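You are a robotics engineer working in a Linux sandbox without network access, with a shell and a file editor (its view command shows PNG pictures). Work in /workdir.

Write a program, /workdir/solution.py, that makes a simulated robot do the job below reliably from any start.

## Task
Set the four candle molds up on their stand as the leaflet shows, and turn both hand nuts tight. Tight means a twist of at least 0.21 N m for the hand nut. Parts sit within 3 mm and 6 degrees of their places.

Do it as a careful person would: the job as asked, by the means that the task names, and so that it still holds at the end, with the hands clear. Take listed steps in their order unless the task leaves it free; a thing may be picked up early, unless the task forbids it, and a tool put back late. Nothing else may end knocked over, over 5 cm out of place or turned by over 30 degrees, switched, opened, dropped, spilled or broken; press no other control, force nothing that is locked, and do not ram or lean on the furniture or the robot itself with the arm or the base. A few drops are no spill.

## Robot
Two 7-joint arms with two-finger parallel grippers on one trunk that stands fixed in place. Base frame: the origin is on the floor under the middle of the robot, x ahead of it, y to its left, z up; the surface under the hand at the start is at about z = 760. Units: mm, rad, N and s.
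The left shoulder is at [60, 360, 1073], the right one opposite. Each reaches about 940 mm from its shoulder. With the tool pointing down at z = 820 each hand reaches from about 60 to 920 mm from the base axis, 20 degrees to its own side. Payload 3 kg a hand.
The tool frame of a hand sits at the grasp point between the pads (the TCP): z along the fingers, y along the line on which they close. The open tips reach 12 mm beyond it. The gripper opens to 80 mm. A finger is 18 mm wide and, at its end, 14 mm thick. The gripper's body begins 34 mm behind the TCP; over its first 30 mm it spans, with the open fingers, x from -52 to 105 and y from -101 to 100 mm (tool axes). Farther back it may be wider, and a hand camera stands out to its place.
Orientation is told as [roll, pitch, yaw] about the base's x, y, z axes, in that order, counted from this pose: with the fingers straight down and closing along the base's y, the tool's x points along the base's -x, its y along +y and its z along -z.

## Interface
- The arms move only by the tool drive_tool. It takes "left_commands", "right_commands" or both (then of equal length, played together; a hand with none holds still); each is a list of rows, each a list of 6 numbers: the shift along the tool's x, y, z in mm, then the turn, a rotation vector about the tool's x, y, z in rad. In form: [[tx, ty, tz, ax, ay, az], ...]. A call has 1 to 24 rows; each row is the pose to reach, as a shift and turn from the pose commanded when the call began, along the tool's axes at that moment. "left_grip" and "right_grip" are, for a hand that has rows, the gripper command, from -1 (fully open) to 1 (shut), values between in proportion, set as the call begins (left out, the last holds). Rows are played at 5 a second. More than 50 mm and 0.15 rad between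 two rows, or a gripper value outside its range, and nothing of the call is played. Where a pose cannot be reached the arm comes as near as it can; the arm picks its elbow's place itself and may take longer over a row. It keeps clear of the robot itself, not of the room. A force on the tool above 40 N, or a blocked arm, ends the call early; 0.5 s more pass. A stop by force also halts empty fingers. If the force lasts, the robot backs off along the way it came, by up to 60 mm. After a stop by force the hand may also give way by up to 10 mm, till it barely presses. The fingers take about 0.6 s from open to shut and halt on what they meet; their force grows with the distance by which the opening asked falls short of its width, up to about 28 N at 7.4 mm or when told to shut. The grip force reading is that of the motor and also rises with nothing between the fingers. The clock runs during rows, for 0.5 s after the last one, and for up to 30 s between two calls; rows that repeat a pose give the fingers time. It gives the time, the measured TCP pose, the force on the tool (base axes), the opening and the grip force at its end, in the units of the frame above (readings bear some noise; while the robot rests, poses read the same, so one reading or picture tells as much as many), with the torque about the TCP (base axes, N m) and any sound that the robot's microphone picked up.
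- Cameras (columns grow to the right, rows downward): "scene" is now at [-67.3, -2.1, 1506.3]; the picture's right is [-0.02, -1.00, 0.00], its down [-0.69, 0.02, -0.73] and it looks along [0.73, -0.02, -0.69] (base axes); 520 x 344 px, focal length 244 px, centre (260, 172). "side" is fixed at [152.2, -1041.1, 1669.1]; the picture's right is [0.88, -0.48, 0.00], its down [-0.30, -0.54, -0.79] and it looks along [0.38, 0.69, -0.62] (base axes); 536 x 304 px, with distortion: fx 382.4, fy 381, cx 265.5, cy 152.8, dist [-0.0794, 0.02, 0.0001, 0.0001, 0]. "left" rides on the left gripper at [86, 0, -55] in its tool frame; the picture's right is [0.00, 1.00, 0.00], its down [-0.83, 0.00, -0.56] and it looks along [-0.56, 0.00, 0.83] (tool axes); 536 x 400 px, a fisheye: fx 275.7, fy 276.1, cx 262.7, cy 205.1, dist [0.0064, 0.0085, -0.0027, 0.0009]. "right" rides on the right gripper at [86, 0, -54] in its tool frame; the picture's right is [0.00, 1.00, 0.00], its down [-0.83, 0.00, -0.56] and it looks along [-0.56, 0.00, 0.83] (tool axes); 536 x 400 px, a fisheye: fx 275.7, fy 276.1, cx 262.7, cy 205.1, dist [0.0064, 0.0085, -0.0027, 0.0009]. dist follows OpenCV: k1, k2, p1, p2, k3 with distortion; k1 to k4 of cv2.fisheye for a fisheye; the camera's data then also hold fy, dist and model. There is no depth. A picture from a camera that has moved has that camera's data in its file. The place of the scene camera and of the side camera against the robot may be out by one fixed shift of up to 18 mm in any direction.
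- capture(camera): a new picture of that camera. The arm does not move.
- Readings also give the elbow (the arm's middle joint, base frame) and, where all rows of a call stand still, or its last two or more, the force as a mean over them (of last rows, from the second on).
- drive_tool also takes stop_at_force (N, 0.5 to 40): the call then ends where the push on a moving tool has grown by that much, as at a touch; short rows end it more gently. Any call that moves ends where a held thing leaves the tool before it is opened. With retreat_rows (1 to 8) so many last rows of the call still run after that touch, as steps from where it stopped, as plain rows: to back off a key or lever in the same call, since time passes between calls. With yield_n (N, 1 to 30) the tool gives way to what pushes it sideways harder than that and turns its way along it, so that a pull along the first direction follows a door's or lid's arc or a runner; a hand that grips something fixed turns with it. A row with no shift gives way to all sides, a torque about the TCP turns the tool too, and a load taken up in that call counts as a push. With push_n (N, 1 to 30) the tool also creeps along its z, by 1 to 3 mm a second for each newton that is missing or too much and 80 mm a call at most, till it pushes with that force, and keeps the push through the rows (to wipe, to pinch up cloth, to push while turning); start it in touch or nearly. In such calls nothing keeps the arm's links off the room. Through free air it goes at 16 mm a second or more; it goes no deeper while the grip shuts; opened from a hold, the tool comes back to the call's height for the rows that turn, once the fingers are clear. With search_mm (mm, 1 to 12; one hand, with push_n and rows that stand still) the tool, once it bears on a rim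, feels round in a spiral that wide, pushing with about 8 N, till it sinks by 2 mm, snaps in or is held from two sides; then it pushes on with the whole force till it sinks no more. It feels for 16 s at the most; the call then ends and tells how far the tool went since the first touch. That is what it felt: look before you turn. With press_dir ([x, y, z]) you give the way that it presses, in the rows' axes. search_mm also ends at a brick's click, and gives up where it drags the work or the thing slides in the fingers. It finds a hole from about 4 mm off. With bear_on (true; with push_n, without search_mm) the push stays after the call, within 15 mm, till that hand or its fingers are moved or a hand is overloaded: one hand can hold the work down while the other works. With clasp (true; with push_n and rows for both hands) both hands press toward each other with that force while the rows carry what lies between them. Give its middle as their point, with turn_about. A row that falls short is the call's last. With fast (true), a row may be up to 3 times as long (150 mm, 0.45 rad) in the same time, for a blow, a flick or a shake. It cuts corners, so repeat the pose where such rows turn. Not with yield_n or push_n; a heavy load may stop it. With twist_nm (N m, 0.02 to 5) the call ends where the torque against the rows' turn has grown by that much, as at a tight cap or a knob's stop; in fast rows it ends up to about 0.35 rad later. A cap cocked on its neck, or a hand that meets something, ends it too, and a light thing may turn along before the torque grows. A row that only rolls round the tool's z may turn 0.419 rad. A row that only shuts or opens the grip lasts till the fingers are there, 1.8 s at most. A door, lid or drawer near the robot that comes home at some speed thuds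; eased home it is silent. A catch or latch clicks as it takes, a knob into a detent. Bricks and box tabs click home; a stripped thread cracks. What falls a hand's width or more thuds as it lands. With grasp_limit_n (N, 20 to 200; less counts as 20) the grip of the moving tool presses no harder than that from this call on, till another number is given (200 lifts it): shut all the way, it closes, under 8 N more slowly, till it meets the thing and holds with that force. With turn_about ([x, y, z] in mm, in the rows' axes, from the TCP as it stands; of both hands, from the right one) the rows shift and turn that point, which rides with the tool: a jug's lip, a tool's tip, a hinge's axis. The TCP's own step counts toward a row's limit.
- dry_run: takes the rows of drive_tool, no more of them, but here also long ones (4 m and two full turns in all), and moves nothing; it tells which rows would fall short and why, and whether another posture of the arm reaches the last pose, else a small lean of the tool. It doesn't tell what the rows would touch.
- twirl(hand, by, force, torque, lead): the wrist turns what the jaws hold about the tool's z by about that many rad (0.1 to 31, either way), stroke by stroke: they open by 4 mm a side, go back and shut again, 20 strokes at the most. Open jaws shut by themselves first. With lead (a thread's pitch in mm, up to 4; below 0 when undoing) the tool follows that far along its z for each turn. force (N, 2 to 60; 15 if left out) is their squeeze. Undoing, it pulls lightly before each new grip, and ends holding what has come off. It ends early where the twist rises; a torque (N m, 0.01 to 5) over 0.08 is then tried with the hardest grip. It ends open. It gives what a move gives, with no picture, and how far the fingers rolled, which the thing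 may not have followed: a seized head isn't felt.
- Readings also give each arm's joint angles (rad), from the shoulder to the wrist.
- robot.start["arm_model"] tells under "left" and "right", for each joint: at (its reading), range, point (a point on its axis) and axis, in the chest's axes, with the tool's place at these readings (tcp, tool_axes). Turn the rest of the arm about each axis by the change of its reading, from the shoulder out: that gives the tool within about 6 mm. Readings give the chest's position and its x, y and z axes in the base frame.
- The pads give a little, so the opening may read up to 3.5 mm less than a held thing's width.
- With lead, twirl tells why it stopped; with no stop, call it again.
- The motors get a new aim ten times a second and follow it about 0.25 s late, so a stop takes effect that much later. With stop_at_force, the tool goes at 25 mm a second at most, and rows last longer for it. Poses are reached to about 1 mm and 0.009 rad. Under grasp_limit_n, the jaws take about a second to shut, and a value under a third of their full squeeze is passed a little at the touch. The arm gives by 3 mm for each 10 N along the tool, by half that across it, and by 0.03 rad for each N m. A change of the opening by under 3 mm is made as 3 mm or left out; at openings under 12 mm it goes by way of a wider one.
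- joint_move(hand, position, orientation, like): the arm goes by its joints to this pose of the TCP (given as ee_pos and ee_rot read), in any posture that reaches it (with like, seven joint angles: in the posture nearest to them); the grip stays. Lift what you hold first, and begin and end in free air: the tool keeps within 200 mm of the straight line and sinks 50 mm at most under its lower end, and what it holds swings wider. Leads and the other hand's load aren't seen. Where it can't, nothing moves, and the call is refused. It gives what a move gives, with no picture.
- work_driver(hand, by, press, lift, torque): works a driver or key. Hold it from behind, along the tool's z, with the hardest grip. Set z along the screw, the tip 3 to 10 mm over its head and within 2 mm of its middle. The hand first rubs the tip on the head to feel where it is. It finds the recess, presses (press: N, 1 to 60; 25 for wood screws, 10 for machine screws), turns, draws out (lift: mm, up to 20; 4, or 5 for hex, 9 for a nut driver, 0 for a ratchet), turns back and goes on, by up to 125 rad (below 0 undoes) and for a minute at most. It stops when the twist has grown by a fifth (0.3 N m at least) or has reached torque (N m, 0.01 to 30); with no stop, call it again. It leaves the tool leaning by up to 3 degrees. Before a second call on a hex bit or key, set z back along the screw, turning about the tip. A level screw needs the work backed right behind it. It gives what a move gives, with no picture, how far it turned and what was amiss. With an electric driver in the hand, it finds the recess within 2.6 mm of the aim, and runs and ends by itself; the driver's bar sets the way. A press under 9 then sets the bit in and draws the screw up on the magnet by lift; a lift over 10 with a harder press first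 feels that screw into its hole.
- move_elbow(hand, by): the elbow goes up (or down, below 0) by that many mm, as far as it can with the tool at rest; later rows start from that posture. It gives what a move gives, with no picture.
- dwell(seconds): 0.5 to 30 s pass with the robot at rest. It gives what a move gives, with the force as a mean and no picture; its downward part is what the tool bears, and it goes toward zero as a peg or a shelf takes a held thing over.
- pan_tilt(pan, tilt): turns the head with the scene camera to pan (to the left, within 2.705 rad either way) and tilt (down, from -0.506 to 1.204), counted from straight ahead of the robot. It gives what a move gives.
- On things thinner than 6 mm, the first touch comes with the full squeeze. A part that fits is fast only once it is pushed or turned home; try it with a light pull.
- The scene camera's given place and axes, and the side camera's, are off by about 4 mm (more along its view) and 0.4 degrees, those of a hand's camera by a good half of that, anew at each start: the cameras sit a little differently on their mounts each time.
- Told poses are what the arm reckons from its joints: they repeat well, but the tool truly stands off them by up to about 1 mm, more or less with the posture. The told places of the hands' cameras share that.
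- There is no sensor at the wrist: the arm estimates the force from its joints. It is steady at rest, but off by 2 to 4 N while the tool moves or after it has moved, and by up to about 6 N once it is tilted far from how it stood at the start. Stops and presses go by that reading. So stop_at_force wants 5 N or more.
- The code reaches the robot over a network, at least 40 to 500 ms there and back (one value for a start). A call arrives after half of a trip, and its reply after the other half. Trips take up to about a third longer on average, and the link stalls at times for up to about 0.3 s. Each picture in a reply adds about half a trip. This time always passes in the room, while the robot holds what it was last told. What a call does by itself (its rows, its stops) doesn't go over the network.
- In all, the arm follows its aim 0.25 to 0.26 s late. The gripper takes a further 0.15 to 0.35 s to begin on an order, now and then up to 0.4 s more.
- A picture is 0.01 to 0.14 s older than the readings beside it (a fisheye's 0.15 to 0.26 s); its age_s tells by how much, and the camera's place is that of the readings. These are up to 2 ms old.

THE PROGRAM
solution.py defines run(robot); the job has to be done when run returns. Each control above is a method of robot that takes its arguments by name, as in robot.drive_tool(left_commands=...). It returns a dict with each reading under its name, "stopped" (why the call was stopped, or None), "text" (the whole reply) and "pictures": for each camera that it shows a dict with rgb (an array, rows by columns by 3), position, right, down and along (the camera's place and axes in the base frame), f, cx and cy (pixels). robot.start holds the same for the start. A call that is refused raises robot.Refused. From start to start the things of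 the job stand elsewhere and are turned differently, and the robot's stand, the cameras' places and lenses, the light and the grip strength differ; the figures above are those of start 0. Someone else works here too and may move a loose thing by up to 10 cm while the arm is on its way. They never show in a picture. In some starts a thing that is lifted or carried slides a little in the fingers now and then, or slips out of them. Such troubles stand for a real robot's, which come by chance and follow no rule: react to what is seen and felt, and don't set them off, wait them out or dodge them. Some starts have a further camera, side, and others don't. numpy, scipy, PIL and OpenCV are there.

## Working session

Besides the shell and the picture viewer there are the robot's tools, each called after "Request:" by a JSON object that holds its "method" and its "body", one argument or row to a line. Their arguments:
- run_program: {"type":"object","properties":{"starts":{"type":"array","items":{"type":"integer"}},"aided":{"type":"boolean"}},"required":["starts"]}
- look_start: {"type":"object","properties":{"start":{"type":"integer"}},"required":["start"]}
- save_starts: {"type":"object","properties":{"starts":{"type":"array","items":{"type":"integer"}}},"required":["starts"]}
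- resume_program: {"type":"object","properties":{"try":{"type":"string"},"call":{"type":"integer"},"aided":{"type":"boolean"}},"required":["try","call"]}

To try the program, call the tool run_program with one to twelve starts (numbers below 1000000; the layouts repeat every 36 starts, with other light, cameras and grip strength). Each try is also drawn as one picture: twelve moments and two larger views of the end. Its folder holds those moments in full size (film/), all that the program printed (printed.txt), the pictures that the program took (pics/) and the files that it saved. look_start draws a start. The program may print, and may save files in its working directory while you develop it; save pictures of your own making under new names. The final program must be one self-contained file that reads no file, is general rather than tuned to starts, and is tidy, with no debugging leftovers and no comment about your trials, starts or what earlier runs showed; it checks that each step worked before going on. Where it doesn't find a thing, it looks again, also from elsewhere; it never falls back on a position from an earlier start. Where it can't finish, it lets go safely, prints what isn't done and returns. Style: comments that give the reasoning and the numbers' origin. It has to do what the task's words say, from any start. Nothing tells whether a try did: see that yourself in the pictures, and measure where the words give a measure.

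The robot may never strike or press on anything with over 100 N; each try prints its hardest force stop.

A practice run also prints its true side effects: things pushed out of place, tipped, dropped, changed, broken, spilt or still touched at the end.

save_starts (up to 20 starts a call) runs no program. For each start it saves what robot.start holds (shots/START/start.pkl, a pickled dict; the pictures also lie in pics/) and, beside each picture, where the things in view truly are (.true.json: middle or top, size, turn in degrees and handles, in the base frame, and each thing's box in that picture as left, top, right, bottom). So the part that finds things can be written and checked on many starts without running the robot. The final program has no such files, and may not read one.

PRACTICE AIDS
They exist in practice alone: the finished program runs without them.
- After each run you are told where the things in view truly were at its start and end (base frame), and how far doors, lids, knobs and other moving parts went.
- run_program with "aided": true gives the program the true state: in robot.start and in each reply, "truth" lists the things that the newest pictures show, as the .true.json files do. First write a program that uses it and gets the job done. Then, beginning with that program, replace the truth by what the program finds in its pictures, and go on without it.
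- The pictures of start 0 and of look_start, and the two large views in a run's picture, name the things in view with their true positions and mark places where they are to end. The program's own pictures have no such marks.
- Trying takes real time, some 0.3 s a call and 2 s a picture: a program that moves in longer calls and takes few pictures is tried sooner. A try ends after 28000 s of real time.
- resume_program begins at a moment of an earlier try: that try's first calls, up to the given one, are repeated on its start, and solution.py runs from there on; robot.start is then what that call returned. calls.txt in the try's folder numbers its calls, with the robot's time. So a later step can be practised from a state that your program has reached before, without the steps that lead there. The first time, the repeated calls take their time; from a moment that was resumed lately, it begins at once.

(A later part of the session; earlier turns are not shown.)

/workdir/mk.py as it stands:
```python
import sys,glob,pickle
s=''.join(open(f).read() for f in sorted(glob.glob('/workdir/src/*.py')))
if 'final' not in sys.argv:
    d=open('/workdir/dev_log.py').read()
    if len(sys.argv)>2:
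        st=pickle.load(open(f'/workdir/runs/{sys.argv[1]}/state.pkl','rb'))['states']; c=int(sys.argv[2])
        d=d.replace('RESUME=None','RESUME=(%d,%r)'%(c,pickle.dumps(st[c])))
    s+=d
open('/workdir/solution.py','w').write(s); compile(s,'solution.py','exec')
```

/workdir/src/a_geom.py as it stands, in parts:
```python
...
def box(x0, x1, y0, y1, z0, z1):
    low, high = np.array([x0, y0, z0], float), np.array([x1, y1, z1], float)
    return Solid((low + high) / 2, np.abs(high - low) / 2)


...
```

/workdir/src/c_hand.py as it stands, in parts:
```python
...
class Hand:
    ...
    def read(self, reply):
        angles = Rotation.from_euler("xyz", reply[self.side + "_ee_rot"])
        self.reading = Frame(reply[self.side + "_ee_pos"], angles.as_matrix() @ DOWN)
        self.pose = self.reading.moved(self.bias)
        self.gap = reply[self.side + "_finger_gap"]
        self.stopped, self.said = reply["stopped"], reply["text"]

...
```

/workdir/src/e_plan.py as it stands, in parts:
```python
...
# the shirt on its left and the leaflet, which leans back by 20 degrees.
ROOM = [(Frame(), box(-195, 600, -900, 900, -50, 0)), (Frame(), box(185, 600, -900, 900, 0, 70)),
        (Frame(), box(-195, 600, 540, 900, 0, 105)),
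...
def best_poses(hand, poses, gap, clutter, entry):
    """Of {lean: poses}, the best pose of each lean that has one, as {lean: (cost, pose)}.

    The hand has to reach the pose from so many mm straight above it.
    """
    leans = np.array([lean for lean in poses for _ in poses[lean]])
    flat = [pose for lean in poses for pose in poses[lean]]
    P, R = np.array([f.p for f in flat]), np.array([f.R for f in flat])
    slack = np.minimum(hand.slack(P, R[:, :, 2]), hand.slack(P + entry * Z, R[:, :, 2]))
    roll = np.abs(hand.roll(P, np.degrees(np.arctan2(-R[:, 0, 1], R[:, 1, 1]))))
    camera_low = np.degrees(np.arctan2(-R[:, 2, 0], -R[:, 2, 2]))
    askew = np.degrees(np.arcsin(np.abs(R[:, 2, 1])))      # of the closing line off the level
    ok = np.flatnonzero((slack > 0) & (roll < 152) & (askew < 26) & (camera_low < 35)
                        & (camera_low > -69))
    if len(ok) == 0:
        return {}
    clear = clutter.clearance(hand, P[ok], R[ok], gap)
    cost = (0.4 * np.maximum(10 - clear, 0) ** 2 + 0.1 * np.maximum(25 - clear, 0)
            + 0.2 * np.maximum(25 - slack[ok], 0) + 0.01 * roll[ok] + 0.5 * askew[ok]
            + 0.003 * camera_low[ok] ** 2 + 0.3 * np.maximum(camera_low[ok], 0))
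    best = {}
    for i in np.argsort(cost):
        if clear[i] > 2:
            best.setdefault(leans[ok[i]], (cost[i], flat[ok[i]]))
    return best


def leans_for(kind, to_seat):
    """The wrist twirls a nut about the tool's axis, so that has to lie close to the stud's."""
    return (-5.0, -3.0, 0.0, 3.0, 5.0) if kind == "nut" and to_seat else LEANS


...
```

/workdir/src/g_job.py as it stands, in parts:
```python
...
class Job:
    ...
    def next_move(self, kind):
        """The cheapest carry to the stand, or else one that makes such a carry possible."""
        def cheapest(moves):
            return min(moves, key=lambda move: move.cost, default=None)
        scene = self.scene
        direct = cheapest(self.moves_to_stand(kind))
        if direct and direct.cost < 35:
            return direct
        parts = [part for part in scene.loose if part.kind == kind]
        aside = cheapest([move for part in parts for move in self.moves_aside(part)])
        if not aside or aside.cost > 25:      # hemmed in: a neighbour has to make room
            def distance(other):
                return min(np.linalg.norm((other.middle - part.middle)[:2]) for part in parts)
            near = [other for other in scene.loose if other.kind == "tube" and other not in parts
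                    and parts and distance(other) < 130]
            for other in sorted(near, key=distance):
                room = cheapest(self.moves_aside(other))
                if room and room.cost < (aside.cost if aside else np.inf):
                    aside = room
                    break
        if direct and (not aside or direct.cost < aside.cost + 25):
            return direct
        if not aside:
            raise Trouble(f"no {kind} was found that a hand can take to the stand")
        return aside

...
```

```bash
cd /workdir && python3 - <<'E'
import re
p='src/e_plan.py'; s=open(p).read()
s=s.replace("np.arcsin(np.abs(R[:, 2, 1]))","np.arcsin(np.minimum(np.abs(R[:, 2, 1]), 1))")
s=s.replace("return (-5.0, -3.0, 0.0, 3.0, 5.0) if","return (-7.5, -6.0, -4.5, -3.0, 0.0, 3.0, 4.5, 6.0, 7.5) if")
s=s.replace("box(185, 600, -900, 900, 0, 70))","box(235, 600, -900, 900, 0, 70))")
open(p,'w').write(s)
p='src/g_job.py'; s=open(p).read()
s=s.replace("direct.cost < 35:","direct.cost < 45:")
open(p,'w').write(s)
E
python3 t13.py 0 1 10 17 33; python3 mk.py
```

```text
0 0 32s  pl:r22/-38 pl:l41/-30 tu:r17/-45 tu:r23/-38 tu:r26/-22 [tube l9>620,59] tu:r27/-15 nu:r2/-0 nu:r26/-6
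1 0 37s  tu:r17/-45 tu:r22/-38 [tube l2>620,90] tu:r21/-0 [tube l6>650,59] tu:r27/-15 nu:r2/-0 nu:r26/-6
10 -50 39s  pl:r24/-7 tu:r16/-45 tu:r20/-38 tu:r22/-22 [tube l4>725,25] tu:r25/-0 nu:r2/-0 nu:r7/-0
17 100 34s  pl:l21/-22 tu:l18/-45 tu:l18/-38 tu:l30/-22 [tube l4>620,219] tu:r24/-22 nu:r3/-0 [nut r10>620,-184] nu:l10/-0
33 0 17s  pl:r15/-30 [tube l7>650,60] [tube l3>740,45] [tube l1>710,150] FAIL no plug was found that a hand can take to the stand
```

Request:
{"method": "run_program", "body": {
  "starts": [1],
  "aided": true
}}

```text
start 1: the program ran to its end; ended at 2266 s after 976 calls; force stops 0; side effects: none; picture: runs/013_start1/film.png
truly, at the start (base frame, mm): mold plug middle [720.0, 55.0, 784.0], turned -90.0 degrees; wick pin middle [860.0, -373.0, 837.0], turned -90.0 degrees; mold tube middle [872.0, 183.0, 812.0], turned 129.0 degrees; mold plug middle [720.0, 130.0, 784.0], turned -90.0 degrees; wick pin middle [858.0, -428.0, 837.0], turned -90.0 degrees; mold tube middle [788.0, 45.0, 812.0], turned -11.0 degrees; mold plug middle [578.0, -40.0, 784.0], turned -146.0 degrees; wick pin middle [812.0, -373.0, 837.0], turned -90.0 degrees; mold tube middle [806.0, 119.0, 812.0], turned -64.0 degrees; mold plug middle [601.0, 63.0, 784.0], turned 160.0 degrees; wick pin middle [811.0, -428.0, 837.0], turned -90.0 degrees; mold tube middle [763.0, 197.0, 812.0], turned 36.0 degrees; clamp bar middle [670.0, -160.0, 789.0], turned -90.0 degrees; hand nut middle [649.0, -369.0, 780.0], turned -82.0 degrees; hand nut middle [712.0, -503.0, 780.0], turned -41.0 degrees; blue project board middle [740.0, -160.0, 780.0], turned -90.0 degrees
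truly, at the end (base frame, mm): mold plug middle [800.0, -255.0, 805.0], turned -127.0 degrees; wick pin middle [799.0, -63.0, 857.0], turned -89.0 degrees; mold tube middle [801.0, -64.0, 846.0], turned -82.0 degrees; mold plug middle [801.0, -64.0, 804.0], turned -71.0 degrees; wick pin middle [801.0, -130.0, 857.0], turned -105.0 degrees; mold tube middle [799.0, -255.0, 846.0], turned 91.0 degrees; mold plug middle [801.0, -128.0, 804.0], turned -165.0 degrees; wick pin middle [800.0, -191.0, 857.0], turned -64.0 degrees; mold tube middle [801.0, -128.0, 846.0], turned -84.0 degrees; mold plug middle [800.0, -191.0, 804.0], turned 140.0 degrees; wick pin middle [801.0, -257.0, 857.0], turned -61.0 degrees; mold tube middle [800.0, -192.0, 846.0], turned -4.0 degrees; clamp bar middle [800.0, -161.0, 899.0], turned -90.0 degrees; hand nut middle [799.0, -300.0, 903.0], turned -80.0 degrees; hand nut middle [666.0, -14.0, 780.0], turned -118.0 degrees; teal t-shirt middle [691.0, 489.0, 791.0], its own corners (two of the hem, then the upper outer ends) [[659.0, 478.0, 769.0], [685.0, 471.0, 761.0], [749.0, 403.0, 761.0], [664.0, 589.0, 762.0]], the middle of its top edge [735.0, 506.0, 762.0], 21% lying open
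Looking again: the nut is not in the fingers (opening 0.0)
Looking again: the nut does not go into its place
Looking again: the nut does not go into its place
Looking again: no nut was found that a hand can take to the stand
Looking again: the nut does not go into its place
Looking again: no nut was found that a hand can take to the stand
Looking again: the nut does not go into its place
Looking again: no nut was found that a hand can take to the stand
Looking again: the nut does not go into its place
Looking again: no nut was found that a hand can take to the stand
Looking again: the nut does not go into its place
Looking again: no nut was found that a hand can take to the stand
```

```bash
cd /workdir && cut -c1-190 runs/013_start1/log.txt | head -230
```

```text
[0 0s] RECOVER 
[18 32s]  calib right [-1.   0.7  0.9] [ 799.  -160.8  773.5] 0.99/2697
[28 50s]  calib left [-0.6  2.2  0.2] [ 799.3 -160.9  773.6] 0.98/1498
[28 50s]    placed plug 96.0 False [ 0.7 -0.5 -0.9] 0.39/188 
[28 50s]    placed plug 32.0 False [-0.6 -0.4 -2.8] 0.41/212 
[28 50s]    placed plug -32.0 False [-0.4  0.1 -2.4] 0.38/199 
[28 50s]    placed plug -96.0 False [-0.7 -0.  -0.2] 0.35/207 
[28 50s] SURVEY board [ 739.2 -161.   760.7] block [ 834.2 -403.1  774. ] pin(810,-428,838|1) pin(810,-373,838|2) pin(857,-428,838|2) pin(859,-373,838|1) tube(787,43,813|0) tube(870,181,813|
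[28 50s] MOVE plug right [600.5  61.8 786.1] -> -32.0 cost 3.8 yaw 80->60 lean -0
[32 77s]    follow plug [600.   62.1 773.7] 1.00/104 err [-1.  -0.9  2.2] tilt 0.0/0
[34 80s]    follow plug [599.9  62.1 774.4] 0.99/123 err [-1.1 -0.9  2.9] tilt 0.0/0
[35 84s]    feel 10 False off [ 0.8 -0.5  0. ] gap 42.1 
[39 91s]    load [-0.1  0.5 28.1] 0.91/87 [ 797.7 -193.8  938.9] err [-1.3 -0.8  2.4] tilt 0.1/0
[39 91s]    stand [ 799.1 -160.4  773.5] 0.08 1.00/399
[41 94s]    load [-0.6  0.4 28.4] 0.99/87 [ 800.1 -192.3  807.7] err [-0.9 -0.3  2.2] tilt 0.0/0
[41 94s]    stand [ 799.4 -160.1  774.1] 0.09 0.97/216
[42 96s]    feel 6 True off [0.3 0.7 4.3] gap 25.7 stopped in row 5 (right hand): the force on the tool changed
[45 100s]    stand [ 799.3 -160.5  773.8] 0.06 1.00/278
[45 100s]    placed plug -32.0 True [0.6 0.8 0.6] 0.92/75 err [-0.1 -0.7  2.5] tilt 0.0/0
[45 100s] MOVE plug right [577.6 -41.  786.5] -> 32.0 cost 2.0 yaw 80->60 lean -0
[48 109s]    follow plug [577.1 -40.9 773.8] 1.00/104 err [-0.9 -0.9  2.3] tilt 0.0/0
[50 113s]    follow plug [577.1 -40.7 774.1] 0.98/123 err [-0.9 -0.7  2.6] tilt 0.0/0
[51 116s]    feel 10 False off [ 0.2 -0.3 -0.2] gap 41.7 
[55 123s]    load [ 0.3  0.5 27.9] 0.90/88 [ 798.5 -128.8  939.9] err [-0.6 -0.8  2.4] tilt 0.3/0
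[55 123s]    stand [ 799.2 -160.4  773.7] 0.06 1.00/349
[57 126s]    load [-0.1  0.5 28. ] 0.93/88 [ 798.9 -127.9  808.1] err [-1.1 -0.9  2.6] tilt 0.1/0
[57 126s]    stand [ 799.5 -160.4  773.9] 0.08 0.98/189
[58 129s]    feel 6 True off [0.6 0.1 4.9] gap 25.7 stopped in row 5 (right hand): the force on the tool changed
[59 130s]    feel 12 True off [ 0.   0.1 11.7] gap 25.7 stopped in row 3 (right hand): the force on the tool changed
[62 133s]    stand [ 799.4 -160.1  773.6] 0.08 0.98/261
[62 133s]    placed plug 32.0 True [1.  0.4 0.6] 0.92/75 err [-0.7  0.2  1.2] tilt 0.0/0
[62 133s] MOVE plug right [719.4  53.8 785.8] -> -96.0 cost 5.6 yaw 160->120 lean -15
[65 143s]    follow plug [718.9  54.2 773.1] 1.00/94 err [-1.1 -0.8  1.6] tilt 0.0/0
[67 146s]    follow plug [719.1  54.2 773.5] 0.99/116 err [-0.9 -0.8  2. ] tilt 0.0/0
[68 149s]    feel 10 False off [0.  0.4 0.3] gap 41.7 
[72 157s]    load [-6.6  0.4 29.2] 0.79/95 [ 799.2 -256.8  939.4] err [-0.7 -0.7  1.9] tilt 0.3/0
[72 157s]    stand [ 799.2 -160.9  773.7] 0.01 0.99/210
[74 160s]    load [-6.8  0.4 29.2] 0.84/95 [ 800.  -255.8  807.5] err [-1.   0.2  2. ] tilt 0.2/0
[74 160s]    stand [ 798.7 -160.4  773.7] 0.04 0.99/123
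[75 162s]    feel 6 True off [ 0.9 -0.4  4.6] gap 25.7 stopped in row 5 (right hand): the force on the tool changed
[78 166s]    stand [ 798.9 -160.5  773.7] 0.01 0.93/147
[78 166s]    placed plug -96.0 True [0.2 0.4 0.2] 0.95/79 err [-0.9 -0.2  0.9] tilt 0.0/1
[78 166s] MOVE plug right [719.4 128.7 786. ] -> 96.0 cost 11.7 yaw -170->-150 lean -22
[81 173s]    follow plug [719.  129.2 773.3] 1.00/94 err [-1.  -0.8  1.8] tilt 0.0/0
[83 176s]    follow plug [718.8 129.1 773.7] 0.93/111 err [-1.2 -0.9  2.2] tilt 0.0/0
[84 180s]    feel 10 False off [ 1.  -0.   0.1] gap 41.7 
[88 186s]    load [-9.9  0.3 28.1] 0.90/90 [800.6 -63.9 940.1] err [-0.5 -0.9  2.6] tilt 0.2/0
[88 186s]    stand [ 799.3 -160.9  773.9] 0.06 1.00/295
[90 190s]    load [-10.7   0.3  28.4] 0.94/90 [799.  -65.1 807.2] err [-1.  -1.1  1.7] tilt 0.2/0
[90 190s]    stand [ 799.3 -161.3  773.7] 0.07 0.84/186
[91 192s]    feel 6 True off [ 0.6 -0.   4.4] gap 25.7 stopped in row 5 (right hand): the force on the tool changed
[94 195s]    stand [ 799.2 -161.   773.7] 0.10 0.82/210
[94 195s]    placed plug 96.0 True [ 0.7  0.  -0.2] 0.93/69 err [-1.3 -1.   0.5] tilt 0.0/0
[94 195s] MOVE pin right [ 810.9 -373.8  838.8] -> -32.0 cost 0.7 yaw 40->60 lean 0
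[98 209s]    follow pin [ 809.5 -375.6  778.1] 0.87/78 err [-0.9 -0.6  2. ] tilt 2.4/3
[100 212s]    follow pin [ 809.  -375.9  778. ] 0.80/80 err [-0.8 -0.5  1.9] tilt 3.0/3
[101 215s]    feel 10 False off [ 0.4 -1.   0.2] gap 25.0 
[105 222s]    load [ -0.3   0.8 119. ] 0.80/80 [ 798.6 -191.7  939.5] err [-1.1 -1.1  2.5] tilt 0.4/1
[105 222s]    stand [ 798.9 -161.   773.8] 0.05 0.98/322
[105 222s]    placed plug -32.0 True [0.4 0.5 0.2] 1.00/67 err [-0.6 -1.5  1.9] tilt 0.0/0
[107 224s]    load [ -0.3   0.8 119. ] 0.80/80 [ 799.6 -193.5  826.4] err [-0.5 -0.3  2.4] tilt 0.3/0
[107 224s]    stand [ 799.  -160.5  773.8] 0.10 0.98/291
[107 224s]    placed plug -32.0 True [0.5 0.8 0.5] 1.00/63 err [-0.5 -0.7  2.3] tilt 0.0/0
[108 228s]    feel 6 True off [ 0.5 -0.   4.5] gap 12.1 stopped in row 8 (right hand): the force on the tool changed
[111 231s]    stand [ 799.3 -160.9  773.8] 0.07 0.99/288
[111 231s]    placed pin -32.0 True [ 0.4  0.6 -0. ] 0.85/80 err [-0.6 -1.   1.3] tilt 1.6/2
[111 231s] MOVE pin right [ 810.1 -428.7  838.9] -> -96.0 cost 0.9 yaw 30->60 lean -0
[114 238s]    follow pin [ 809.1 -431.1  778. ] 0.88/78 err [-1.2 -1.   2. ] tilt 2.5/3
[116 240s]    follow pin [ 809.1 -430.8  778. ] 0.91/80 err [-1.3 -0.8  1.9] tilt 2.5/3
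[117 244s]    feel 10 False off [0.1 0.2 0.1] gap 25.0 
[121 250s]    load [  0.5  -0.4 118.5] 0.91/80 [ 799.5 -256.1  939.8] err [-1.  -1.3  1.8] tilt 0.4/0
[121 250s]    stand [ 798.9 -160.9  773.8] 0.07 0.97/316
[121 250s]    placed plug -96.0 True [ 0.1 -0.4 -0.1] 1.00/67 err [-0.9 -1.3  0.7] tilt 0.0/1
[123 253s]    load [  0.5  -0.4 118.5] 0.91/80 [ 799.4 -258.8  826.5] err [-1.4 -1.6  1.5] tilt 0.3/1
[123 253s]    stand [ 799.3 -160.6  773.8] 0.07 0.93/267
[123 253s]    placed plug -96.0 True [0.7 0.2 0.2] 0.95/61 err [ 0.1 -0.4  1.1] tilt 0.0/1
[124 256s]    feel 6 True off [0.1 0.3 4.5] gap 12.1 stopped in row 8 (right hand): the force on the tool changed
[127 259s]    stand [ 799.  -160.7  773.7] 0.06 0.95/268
[127 259s]    placed pin -96.0 True [ 0.6  0.2 -0. ] 0.60/80 err [-0.5 -0.   1.1] tilt 1.9/2
[127 259s] MOVE pin right [ 857.2 -428.7  838.9] -> 32.0 cost 2.6 yaw 130->120 lean -7
[130 266s]    follow pin [ 859.5 -430.7  778. ] 0.95/78 err [-1.1 -0.6  1.9] tilt 3.1/3
[132 268s]    follow pin [ 859.7 -430.9  778.1] 0.82/78 err [-0.7 -1.1  2.1] tilt 2.9/3
[133 272s]    feel 10 False off [-0.2  0.5  0.4] gap 25.0 
[137 279s]    load [-14.8   0.8 118.1] 0.82/78 [ 799.3 -128.3  939.8] err [-0.7 -1.3  1.8] tilt 0.0/0
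[137 279s]    stand [ 799.4 -160.9  773.9] -0.01 0.98/310
[137 279s]    placed plug 32.0 True [ 0.6 -0.2 -0.1] 0.93/67 err [-1.  -1.1  0.7] tilt 0.0/0
[139 282s]    load [-14.8   0.4 118.1] 0.82/78 [ 799.5 -129.9  826. ] err [-0.5 -0.8  2. ] tilt 0.1/0
[139 282s]    stand [ 799.1 -160.7  774. ] -0.04 0.97/264
[139 282s]    placed plug 32.0 True [ 0.7  0.4 -0.1] 0.91/58 err [-1.1 -0.3  0.9] tilt 0.0/0
[140 285s]    feel 6 True off [0.1 0.2 4.3] gap 12.1 stopped in row 8 (right hand): the force on the tool changed
[143 288s]    stand [ 799.1 -160.8  773.9] -0.06 0.97/270
[143 288s]    placed pin 32.0 True [0.8 0.2 0. ] 0.25/80 err [-0.4 -1.1  1.4] tilt 1.1/1
[143 288s] MOVE pin right [ 859.5 -373.6  838.8] -> 96.0 cost 5.2 yaw 140->140 lean -15
[146 294s]    follow pin [ 859.3 -375.8  778.3] 0.88/76 err [-0.7 -1.1  2.2] tilt 2.5/3
[148 296s]    follow pin [ 858.9 -375.5  778.2] 0.87/78 err [-0.8 -0.9  2.1] tilt 2.6/3
[149 299s]    feel 10 False off [-0.6  0.  -0. ] gap 25.0 
[153 307s]    load [-29.5   0.4 114.7] 0.87/78 [799.3 -64.5 939.1] err [-0.6 -1.7  2.1] tilt 0.1/1
[153 307s]    stand [ 799.3 -160.7  774.1] 0.01 0.99/292
[153 307s]    placed plug 96.0 True [ 0.7 -0.3 -0.2] 1.00/68 err [-1.  -1.   0.8] tilt 0.0/0
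[155 310s]    load [-29.5  -0.4 114.7] 0.87/78 [799.4 -65.4 825.9] err [-0.7 -0.5  1.9] tilt 0.2/1
[155 310s]    stand [ 798.8 -160.4  774.1] 0.04 0.95/276
[155 310s]    placed plug 96.0 True [ 0.7  0.2 -0.2] 0.97/59 err [-1.5 -0.2  0.9] tilt 0.0/0
[156 312s]    feel 6 True off [ 0.8 -0.   4.5] gap 12.1 stopped in row 8 (right hand): the force on the tool changed
[159 316s]    stand [ 799.3 -160.4  774. ] 0.04 0.98/299
[159 316s]    placed pin 96.0 True [ 0.5  0.2 -0. ] 0.64/80 err [-0.9 -0.2  1.4] tilt 2.7/2
[159 316s] MOVE tube right [787.2  43.8 813.7] -> -96.0 cost 18.8 yaw 170->-90 lean -22
[162 324s]    follow tube [787.3  44.2 774. ] 0.88/127 err [-0.7 -0.8  2. ] tilt 0.0/0
[164 327s]    follow tube [787.3  44.2 774.5] 0.91/127 err [-0.7 -0.8  2.5] tilt 0.0/0
[165 330s]    feel 10 False off [ 0.1 -0.2  0.1] gap 48.0 
[170 344s]    load [-30.7   0.2  75.3] 0.90/117 [ 800.  -257.4  938.3] err [ 0.4 -1.4  2.3] tilt 0.6/0
[170 344s]    stand [ 799.2 -160.8  774.1] 0.10 0.99/278
[170 344s]    placed plug -96.0 True [ 0.3  0.1 -0. ] 1.00/49 err [-1.4 -0.7  1.1] tilt 0.0/0
[172 352s]    feel 8 False off [0.1 0.3 0.5] gap 35.5 
[173 352s]    load [-30.5   0.2  75.3] 0.91/115 [ 799.6 -256.4  827.2] err [-0.4 -0.5  2.2] tilt 0.1/0
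[173 352s]    stand [ 799.4 -161.1  774.1] 0.06 1.00/185
[173 352s]    placed plug -96.0 True [0.2 0.5 0. ] 1.00/16 err [-1.3 -0.7  1.2] tilt 0.0/0
[174 355s]    feel 6 True off [ 0.1 -0.1  4.9] gap 35.5 stopped in row 6 (right hand): the force on the tool changed
[175 356s]    feel 12 True off [ 0.3 -0.3 11.8] gap 35.5 stopped in row 3 (right hand): the force on the tool changed
[178 359s]    stand [ 799.4 -161.3  774. ] 0.06 1.00/216
[178 359s]    placed tube -96.0 True [0.4 0.1 0.3] 0.95/112 err [-0.1 -1.2  1.8] tilt 0.0/0
[178 359s] MOVE tube right [805.1 117.8 813.6] -> 32.0 cost 22.2 yaw -160->-180 lean -45
[182 374s]    follow tube [804.9 117.8 773.9] 1.00/117 err [-1.1 -1.2  1.9] tilt 0.0/0
[184 377s]    follow tube [804.8 117.7 774. ] 1.00/116 err [-1.2 -1.3  2. ] tilt 0.0/0
[185 380s]    feel 10 False off [-0.3  0.  -0.3] gap 48.4 
[189 388s]    load [-54.5   0.5  58.8] 0.85/72 [ 800.8 -129.3  940.8] err [-1.1 -1.2  1.8] tilt 0.2/1
[189 388s]    stand [ 799.1 -160.8  774.1] 0.02 1.00/156
[189 388s]    placed plug 32.0 False [-0. -0. -0.] 0.00/0 
[191 395s]    feel 8 False off [ 0.4  0.3 -0.8] gap 35.9 
[192 395s]    load [-54.8   0.5  57.8] 0.85/74 [ 799.  -128.4  826.6] err [-1.5 -0.3  2.6] tilt 0.7/1
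[192 395s]    stand [ 798.5 -160.6  774. ] -0.00 0.98/154
[192 395s]    placed plug 32.0 False [-0. -0. -0.] 0.00/0 
[193 398s]    feel 6 True off [ 0.2 -0.6  5. ] gap 35.9 stopped in row 6 (right hand): the force on the tool changed
[194 400s]    feel 12 True off [ 0.2  0.5 11.9] gap 35.9 stopped in row 3 (right hand): the force on the tool changed
[195 401s]    feel 18 True off [ 0.2  0.2 12. ] gap 35.9 stopped in row 3 (right hand): the force on the tool changed
[198 404s]    stand [ 798.5 -160.6  774. ] 0.02 1.00/187
[198 404s]    placed tube 32.0 True [0.6 0.2 0.3] 0.88/113 err [-1.9 -0.4  1.9] tilt 0.0/0
[198 404s] MOVE tube right [762.2 195.6 813.8] -> -32.0 cost 27.1 yaw -140->-180 lean -38
[201 412s]    follow tube [762.  195.8 774. ] 0.90/124 err [-1.  -1.2  2. ] tilt 0.0/0
[203 415s]    follow tube [761.9 195.5 774.3] 0.90/124 err [-1.1 -1.5  2.3] tilt 0.0/0
[204 418s]    feel 10 False off [ 0.3  0.8 -0. ] gap 47.6 
[208 426s]    load [-47.9   0.7  64.4] 0.74/114 [ 801.  -191.9  941.7] err [-1.1 -0.7  2.7] tilt 0.4/1
[208 426s]    stand [ 798.9 -160.9  774. ] 0.09 0.99/224
[208 426s]    placed plug -32.0 True [0.4 0.2 0. ] 1.00/16 err [-0.6 -1.6  2. ] tilt 0.0/0
[210 433s]    feel 8 False off [-0.5  0.3  0.6] gap 35.5 
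[211 433s]    load [-47.5   0.9  64.5] 0.71/114 [ 798.8 -192.6  826.6] err [-1.1 -1.3  2.6] tilt 0.4/0
[211 433s]    stand [ 798.7 -160.9  773.8] 0.04 1.00/151
[211 433s]    placed plug -32.0 True [0.8 0.3 0. ] 1.00/16 err [-0.5 -1.7  1.8] tilt 0.0/0
[212 436s]    feel 6 True off [ 0.6 -0.   5.3] gap 35.5 stopped in row 6 (right hand): the force on the tool changed
[213 437s]    feel 12 True off [-0.2  0.1 11.9] gap 35.5 stopped in row 3 (right hand): the force on the tool changed
[214 439s]    feel 18 True off [ 0.   0.3 11.9] gap 35.5 stopped in row 3 (right hand): the force on the tool changed
[217 442s]    stand [ 798.5 -160.6  773.7] 0.06 0.99/179
[217 442s]    placed tube -32.0 True [0.5 0.5 0.3] 0.92/110 err [-1.9 -1.   1.5] tilt 0.0/0
[217 442s] MOVE tube left [870.9 181.9 813.4] -> [634.5  72.7 853.9] cost 6.1 yaw -160->-70 lean -22
[221 453s]    follow tube [871.5 181.6 773.7] 0.92/128 err [-0.5 -1.4  1.7] tilt 0.0/0
[223 455s]    follow tube [871.3 181.4 773.9] 0.98/128 err [-0.7 -1.6  1.9] tilt 0.0/0
[224 458s]    feel 10 False off [0.1 0.2 0.7] gap 48.0 
[229 471s]    feel 5 True off [0.2 0.4 4.8] gap 35.9 stopped in row 5 (left hand): the force on the tool changed 
[232 474s] MOVE tube right [633.5  74.6 813.7] -> 96.0 cost 22.1 yaw 80->140 lean -15
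[236 485s]    follow tube [632.8  75.6 774.1] 0.85/129 err [-0.2 -0.4  2.1] tilt 0.0/0
[238 488s]    follow tube [632.7  75.5 774.6] 0.85/129 err [-0.3 -0.5  2.6] tilt 0.0/0
[239 491s]    feel 10 False off [ 0.2 -0.3  0.4] gap 48.4 
[243 498s]    load [-20.4  -0.2  78.7] 0.81/117 [800.1 -65.3 939.5] err [-0.8 -0.8  2.5] tilt 0.7/0
[243 498s]    stand [ 799.7 -160.9  773.8] 0.01 0.97/262
[243 498s]    placed plug 96.0 True [ 0.7 -0.1 -0.2] 1.00/56 err [-0.6 -1.   1.7] tilt 0.0/0
[245 506s]    feel 8 False off [-0.7 -0.1 -0.8] gap 35.9 
[246 506s]    load [-20.1  -0.3  78.6] 0.76/117 [799.4 -64.9 826. ] err [-0.5 -0.9  3. ] tilt 0.2/0
[246 506s]    stand [ 798.9 -160.5  773.8] 0.05 0.96/180
[246 506s]    placed plug 96.0 True [0.4 0.1 0. ] 0.93/15 err [-1.8 -0.4  1.9] tilt 0.0/0
[247 509s]    feel 6 True off [0.8 0.  5.5] gap 35.9 stopped in row 6 (right hand): the force on the tool changed
[248 510s]    feel 12 True off [ 0.3  0.1 11.9] gap 35.9 stopped in row 3 (right hand): the force on the tool changed
[249 512s]    feel 18 False off [-0.2  0.5 11.9] gap 35.9 
[252 516s]    stand [ 799.1 -160.2  773.8] 0.03 0.98/200
[252 516s]    placed tube 96.0 True [0.6 0.6 0.8] 0.93/112 err [-0.4 -0.7  2.1] tilt 0.0/0
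[252 516s] MOVE bar right [ 669.4 -160.7  791.1] -> 0.0 cost 3.4 yaw 90->90 lean -0
[255 522s]    follow bar [ 669.2 -160.8  786. ] 1.00/232 err [-0.8 -0.8  2. ] tilt 0.0/0
[257 525s]    follow bar [ 669.2 -160.7  786.3] 0.93/212 err [-0.8 -0.7  2.3] tilt 0.0/0
[258 528s]    feel 10 False off [ 0.7 -0.4  0.7] gap 60.1 
[262 534s]    load [-0.3  0.  12.3] 0.50/123 [ 669.4 -160.4  939.4] err [-0.6 -0.4  1.4] tilt 0.1/0
[262 534s]    stand [ 799.  -160.4  773.6] 0.01 0.96/197
[264 537s]    load [-0.6  0.5 12.3] 0.79/123 [ 798.9 -160.5  927.7] err [-0.9 -0.5  1.7] tilt 1.8/0
[265 540s]    feel 6 True off [-0.2  0.3  5.5] gap 47.6 stopped in row 11 (right hand): the force on the tool change
[266 542s]    feel 12 True off [ 0.1  0.  11.7] gap 47.6 stopped in row 3 (right hand): the force on the tool changed
[267 543s]    feel 18 True off [ 0.3  0.2 11.6] gap 47.6 stopped in row 3 (right hand): the force on the tool changed
[270 547s]    placed bar 0.0 True [ 0.2 -0.3  0.7] 0.86/170 err [-0.7 -0.6  1.8] tilt 0.0/0
[270 547s] MOVE nut right [ 711.3 -503.8  781.9] -> -140.0 cost 1.7 yaw 27->50 lean -0
[273 554s]    follow nut [ 711.6 -503.1  773.2] 1.00/80 err [-0.4 -0.1  1.7] tilt 0.0/0
[275 557s]    follow nut [ 711.8 -502.9  773.6] 1.00/80 err [-0.2  0.1  2.1] tilt 0.0/0
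[276 560s]    feel 10 False off [-0.2  0.3  0.5] gap 42.5 
[277 562s] PRINT Looking again: the nut is not in the fingers (opening 0.0)
[277 562s] RECOVER 
[304 612s] SURVEY board [ 739.2 -161.   760.7] block [ 834.4 -403.2  774.3] nut(717,-437,781|0) nut(648,-369,782|0) missing {}
[304 612s] MOVE nut right [ 648.4 -369.7  782. ] -> -140.0 cost 3.7 yaw 32->50 lean -0
[308 630s]    follow nut [ 648.5 -369.5  773.2] 1.00/80 err [-0.5 -0.5  1.7] tilt 0.0/0
[310 634s]    follow nut [ 648.9 -369.1  773.5] 1.00/80 err [-0.1 -0.1  2. ] tilt 0.0/0
[311 637s]    feel 10 False off [ 0.1 -0.1 -0.1] gap 41.3 
[315 644s]    load [-0.5  0.4 17.8] 1.00/54 [ 798.9 -300.1  939.4] err [-0.1 -0.1  1.9] tilt 0.3/0
[315 644s]    stand [ 798.9 -160.4  773.6] 0.05 0.97/175
[317 646s]    load [-0.5  0.4 17.7] 0.98/54 [ 799.  -300.6  919.4] err [-0.   0.4  1.9] tilt 0.1/0
[317 646s]    stand [ 799.1 -160.5  773.6] 0.09 0.95/177
[318 648s]    feel 6 True off [0.2 0.5 4.5] gap 28.9 stopped in row 5 (right hand): the force on the tool changed
[319 714s]   stop twirl None ['fingers rolled: 18.326', 'strokes: 7']
[320 779s]   stop twirl None ['fingers rolled: 15.708', 'strokes: 6']
[321 839s]   stop twirl the twist at the wrist rose to the torque asked for ['fingers rolled: 10.804', 'strokes: 6']
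[322 841s] MOVE nut right [ 717.7 -437.5  781.8] -> 140.0 cost 25.8 yaw 25->-140 lean -6
[325 844s]    follow nut [ 717.9 -437.2  773.1] 0.97/80 err [-0.1 -0.2  1.6] tilt 0.0/0
[327 847s]    follow nut [ 718.5 -436.8  773.4] 1.00/80 err [0.5 0.2 1.9] tilt 0.0/0
[328 851s]    feel 10 False off [-0.2 -0.1 -0.1] gap 41.7 
[333 863s]    load [-2.3  0.3 18.8] 1.00/54 [797.6 -21.4 939.9] err [-0.4 -1.5  1.4] tilt 0.3/0
[333 863s]    stand [ 799.3 -160.9  773.5] -0.08 0.91/169
[335 865s]    load [-2.2  0.4 18.9] 0.72/54 [799.6 -21.5 920.2] err [-1.4 -1.5  1.7] tilt 0.1/0
[335 865s]    stand [ 799.1 -161.5  773.5] -0.03 0.88/162
[336 867s]    feel 6 True off [ 0.8  0.6 13.8] gap 28.9 stopped in row 4 (right hand): the force on the tool changed
[338 868s]    load [-2.2  0.4 18.9] 0.72/54 [799.3 -21.2 919.6] err [-0.7 -1.2  1.1] tilt 0.2/0
[338 868s]    stand [ 799.  -161.5  773.5] -0.06 0.90/164
[339 870s]    feel 6 True off [ 1.  -0.4 13.6] gap 28.9 stopped in row 4 (right hand): the force on the tool changed
[341 872s]    load [-2.2  0.4 18.8] 0.72/54 [799.8 -21.7 918.6] err [-1.3 -1.7  1.1] tilt 0.3/0
[341 872s]    stand [ 799.2 -161.2  773.4] -0.05 0.90/173
[342 874s]    feel 6 True off [ 0.5  0.3 14.4] gap 28.9 stopped in row 4 (right hand): the force on the tool changed
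[344 875s]    load [-2.1  0.4 18.8] 0.70/54 [798.  -21.4 916.7] err [-1.  -1.4  1.2] tilt 0.2/0
[344 875s]    stand [ 799.4 -161.4  773.4] -0.05 0.87/171
[345 877s]    feel 6 True off [ 1.5 -0.5 13.9] gap 28.9 stopped in row 4 (right hand): the force on the tool changed
[347 878s]    load [-2.1  0.4 18.8] 0.70/54 [800.9 -21.4 914.9] err [-0.1 -1.4  1.4] tilt 0.1/0
[347 878s]    stand [ 799.4 -161.4  773.4] -0.04 0.85/172
[348 880s]    feel 6 True off [ 0.1  0.5 13.8] gap 28.9 stopped in row 4 (right hand): the force on the tool changed
[350 882s]    load [-2.   0.4 18.8] 0.70/54 [800.1 -22.6 914.3] err [-1.  -1.7  1.8] tilt 0.3/0
[350 882s]    stand [ 799.2 -161.9  773.4] -0.06 0.86/162
[351 884s]    feel 6 True off [ 1.1 -0.2 13.1] gap 28.9 stopped in row 4 (right hand): the force on the tool changed
[353 885s]    load [-2.1  0.4 18.8] 0.70/54 [798.8 -21.2 913.5] err [-1.3 -1.1  2. ] tilt 0.2/0
[353 885s]    stand [ 799.2 -161.6  773.3] -0.07 0.86/166
[354 887s]    feel 6 True off [-0.1  0.4 13. ] gap 28.9 stopped in row 4 (right hand): the force on the tool changed
```

View /workdir/runs/013_start1/film.png

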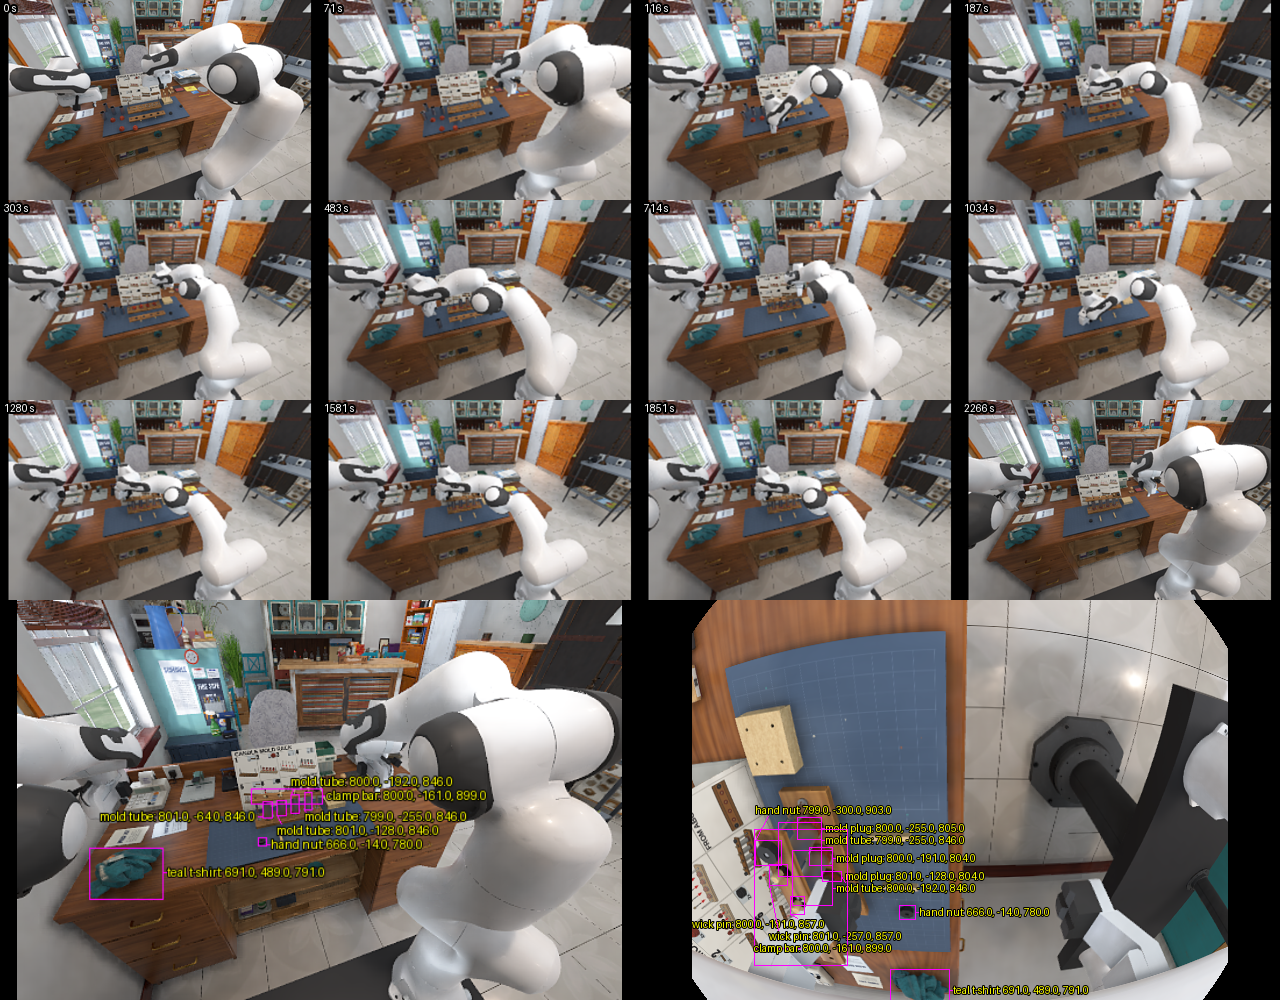

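```bash
cd /workdir/runs/013_start1 && ls -la --time-style=full-iso | head -20; ls pics | wc -l; ls -la --time-style=full-iso pics | sed -n '4p;$p'; tail -1 log.txt | cut -c1-100; sed -n '245,252p;318,322p' calls.txt | cut -c1-400; grep -n "SURVEY\|inspect\|RECOVER\|PRINT" log.txt | cut -c1-200 | sed -n 1,24p
```

```text
total 2352
drwxr-xr-x  4 agent agent    4096 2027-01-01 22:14:03.880643144 +0000 .
drwxr-xr-x 21 agent agent    4096 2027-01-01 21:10:18.328481789 +0000 ..
-rw-r--r--  1 agent agent   21886 1970-01-01 00:00:00.000000000 +0000 calls.txt
drwxr-xr-x  2 agent agent    4096 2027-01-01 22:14:03.788643140 +0000 film
-rw-r--r--  1 agent agent 1866874 1970-01-01 00:00:00.000000000 +0000 film.png
-rw-r--r--  1 agent agent   36886 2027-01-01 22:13:11.011250229 +0000 log.txt
drwxr-xr-x  2 agent agent   24576 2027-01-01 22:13:02.416139802 +0000 pics
-rw-r--r--  1 agent agent     689 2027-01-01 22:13:04.952640659 +0000 printed.txt
-rw-r--r--  1 agent agent   72499 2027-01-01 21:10:18.335806294 +0000 solution.py
-rw-r--r--  1 agent agent  353211 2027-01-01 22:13:11.020640915 +0000 state.pkl
648
-rw-r--r-- 1 agent agent    267 1970-01-01 00:00:00.000000000 +0000 000_left.json
-rw-r--r-- 1 agent agent 280378 1970-01-01 00:00:00.000000000 +0000 998_right.png
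[976 2266s] END cpu 294 elbow 421.9 [('bar', 0.0), ('nut', -140.0), ('pin', -96.0), ('pin', -32.0), 
245 506.2 s drive_tool
246 506.5 s capture
247 508.9 s drive_tool
248 510.4 s drive_tool
249 511.7 s drive_tool
250 514.3 s drive_tool
251 515.9 s drive_tool
252 516.1 s capture
318 648.3 s drive_tool
319 714.2 s twirl
320 779.1 s twirl
321 839.2 s twirl
322 840.8 s drive_tool
1:[0 0s] RECOVER 
8:[28 50s] SURVEY board [ 739.2 -161.   760.7] block [ 834.2 -403.1  774. ] pin(810,-428,838|1) pin(810,-373,838|2) pin(857,-428,838|2) pin(859,-373,838|1) tube(787,43,813|0) tube(870,181,813|0) tube(
189:[277 562s] PRINT Looking again: the nut is not in the fingers (opening 0.0)
190:[277 562s] RECOVER 
191:[304 612s] SURVEY board [ 739.2 -161.   760.7] block [ 834.4 -403.2  774.3] nut(717,-437,781|0) nut(648,-369,782|0) missing {}
234:[358 892s] PRINT Looking again: the nut does not go into its place
235:[358 892s] RECOVER 
237:[392 957s] SURVEY board [ 739.2 -161.   760.7] block [ 834.4 -403.2  774.3] nut(664,-14,782|0) missing {}
268:[428 1025s] PRINT Looking again: the nut does not go into its place
269:[428 1025s] RECOVER 
271:[471 1133s]  inspect nut [ 910.7 -336.6  763.1] 73 0.34/232
272:[479 1156s]  inspect nut [ 967.2 -343.9  785.9] 95 0.26/311
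273:[488 1183s]  inspect nut [520.9 233.  782.3] 117 0.34/252
274:[488 1183s] SURVEY board [ 739.2 -161.   760.7] block [ 834.4 -403.2  774.3]  missing {'nut': 1}
275:[488 1183s] PRINT Looking again: no nut was found that a hand can take to the stand
276:[488 1183s] RECOVER 
277:[516 1239s] SURVEY board [ 739.2 -161.   760.7] block [ 834.4 -403.2  774.3] nut(665,-14,782|0) missing {}
308:[552 1306s] PRINT Looking again: the nut does not go into its place
309:[552 1306s] RECOVER 
311:[595 1412s]  inspect nut [ 952.3 -342.8  801.3] 43 0.33/270
312:[603 1437s]  inspect nut [ 902.5 -346.3  771.9] 77 0.32/212
313:[612 1463s]  inspect nut [519.7 234.  781.8] 118 0.28/288
314:[612 1463s] SURVEY board [ 739.2 -161.   760.7] block [ 834.4 -403.2  774.3]  missing {'nut': 1}
315:[612 1463s] PRINT Looking again: no nut was found that a hand can take to the stand
```

```bash
cd /workdir && for d in runs/0*; do echo $d $(stat -c %y $d/solution.py | cut -c12-19) $(stat -c %y $d | cut -c12-19) $(tail -1 $d/calls.txt); done; ls runs/013_start1/pics | grep png | sed -n '1,12p'; cat runs/013_start1/pics/998_right.json; sed -n 232,240p runs/013_start1/log.txt | cut -c1-150; sed -n 266,271p runs/013_start1/log.txt | cut -c1-150
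```

```text
runs/003_start0 18:48:49 18:49:41 38 49.8 s dry_run
runs/004_start0 18:53:57 18:54:55 74 96.7 s drive_tool
runs/005_start0 18:57:06 18:58:09 64 73.1 s capture
runs/006_start0 19:16:34 19:25:20 43 257.0 s capture
runs/007_start0 19:48:02 19:49:49 77 109.2 s capture
runs/007_start72 19:48:02 19:49:41 77 92.8 s capture
runs/008_start12 20:13:36 20:14:18 24 43.4 s capture
runs/008_start17 20:13:20 20:13:56 24 39.1 s capture
runs/008_start30 20:13:22 20:13:58 24 38.5 s capture
runs/008_start35 20:13:21 20:13:28 1 3.0 s drive_tool
runs/008_start9 20:13:22 20:14:02 24 44.8 s capture
runs/009_start12 20:16:28 20:17:46 32 59.4 s capture
runs/009_start17 20:16:22 20:17:52 40 70.0 s drive_tool
runs/009_start32 20:16:28 20:17:53 32 67.5 s capture
runs/009_start35 20:16:23 20:16:34 1 3.8 s drive_tool
runs/010_start35 20:19:24 20:20:12 21 36.5 s drive_tool
runs/011_start35 20:20:45 20:22:14 43 75.9 s move_elbow
runs/012_start1 20:33:58 20:43:37 214 314.6 s capture
runs/013_start1 21:10:18 22:14:03 976 2265.8 s drive_tool
000_left.png
000_right.png
000_scene.png
000_side.png
006_right.png
010_right.png
013_right.png
015_right.png
018_right.png
020_right.png
023_right.png
028_left.png
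{"position": [840.6, -360.6, 1052.8], "right": [0.0021, -1.0, 0.0019], "down": [-0.9688, -0.0016, 0.2478], "along": [-0.2478, -0.0023, -0.9688], "f": 275.7, "cx": 262.7, "cy": 205.1, "fy": 276.1, "dist": [0.0064, 0.0085, -0.0027, 0.0009], "model": "fisheye", "age_s": 0.245}[356 888s]    stand [ 799.4 -161.5  773.3] -0.05 0.91/172
[357 890s]    feel 6 True off [-0.3 -0.6 12.8] gap 28.9 stopped in row 4 (right hand): the force on the tool changed
[358 892s] PRINT Looking again: the nut does not go into its place
[358 892s] RECOVER 
[361 899s]    feel 5 True off [0.2 0.5 5.3] gap 28.9 stopped in row 5 (right hand): the force on the tool changed
[392 957s] SURVEY board [ 739.2 -161.   760.7] block [ 834.4 -403.2  774.3] nut(664,-14,782|0) missing {}
[392 957s] MOVE nut right [664.8 -14.6 782.9] -> 140.0 cost 27.9 yaw 131->-140 lean -6
[396 982s]    follow nut [664.6 -14.8 774.2] 0.96/80 err [-0.4 -0.8  2.7] tilt 0.0/0
[398 985s]    follow nut [664.3 -14.4 773.6] 0.99/80 err [-0.7 -0.4  2.1] tilt 0.0/0
[426 1022s]    stand [ 799.2 -161.5  773.4] -0.07 0.87/165
[427 1024s]    feel 6 True off [ 0.2 -0.5 12.2] gap 28.9 stopped in row 4 (right hand): the force on the tool changed
[428 1025s] PRINT Looking again: the nut does not go into its place
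[428 1025s] RECOVER 
[431 1032s]    feel 5 True off [0.7 0.  5.2] gap 28.9 stopped in row 5 (right hand): the force on the tool changed
[471 1133s]  inspect nut [ 910.7 -336.6  763.1] 73 0.34/232
```

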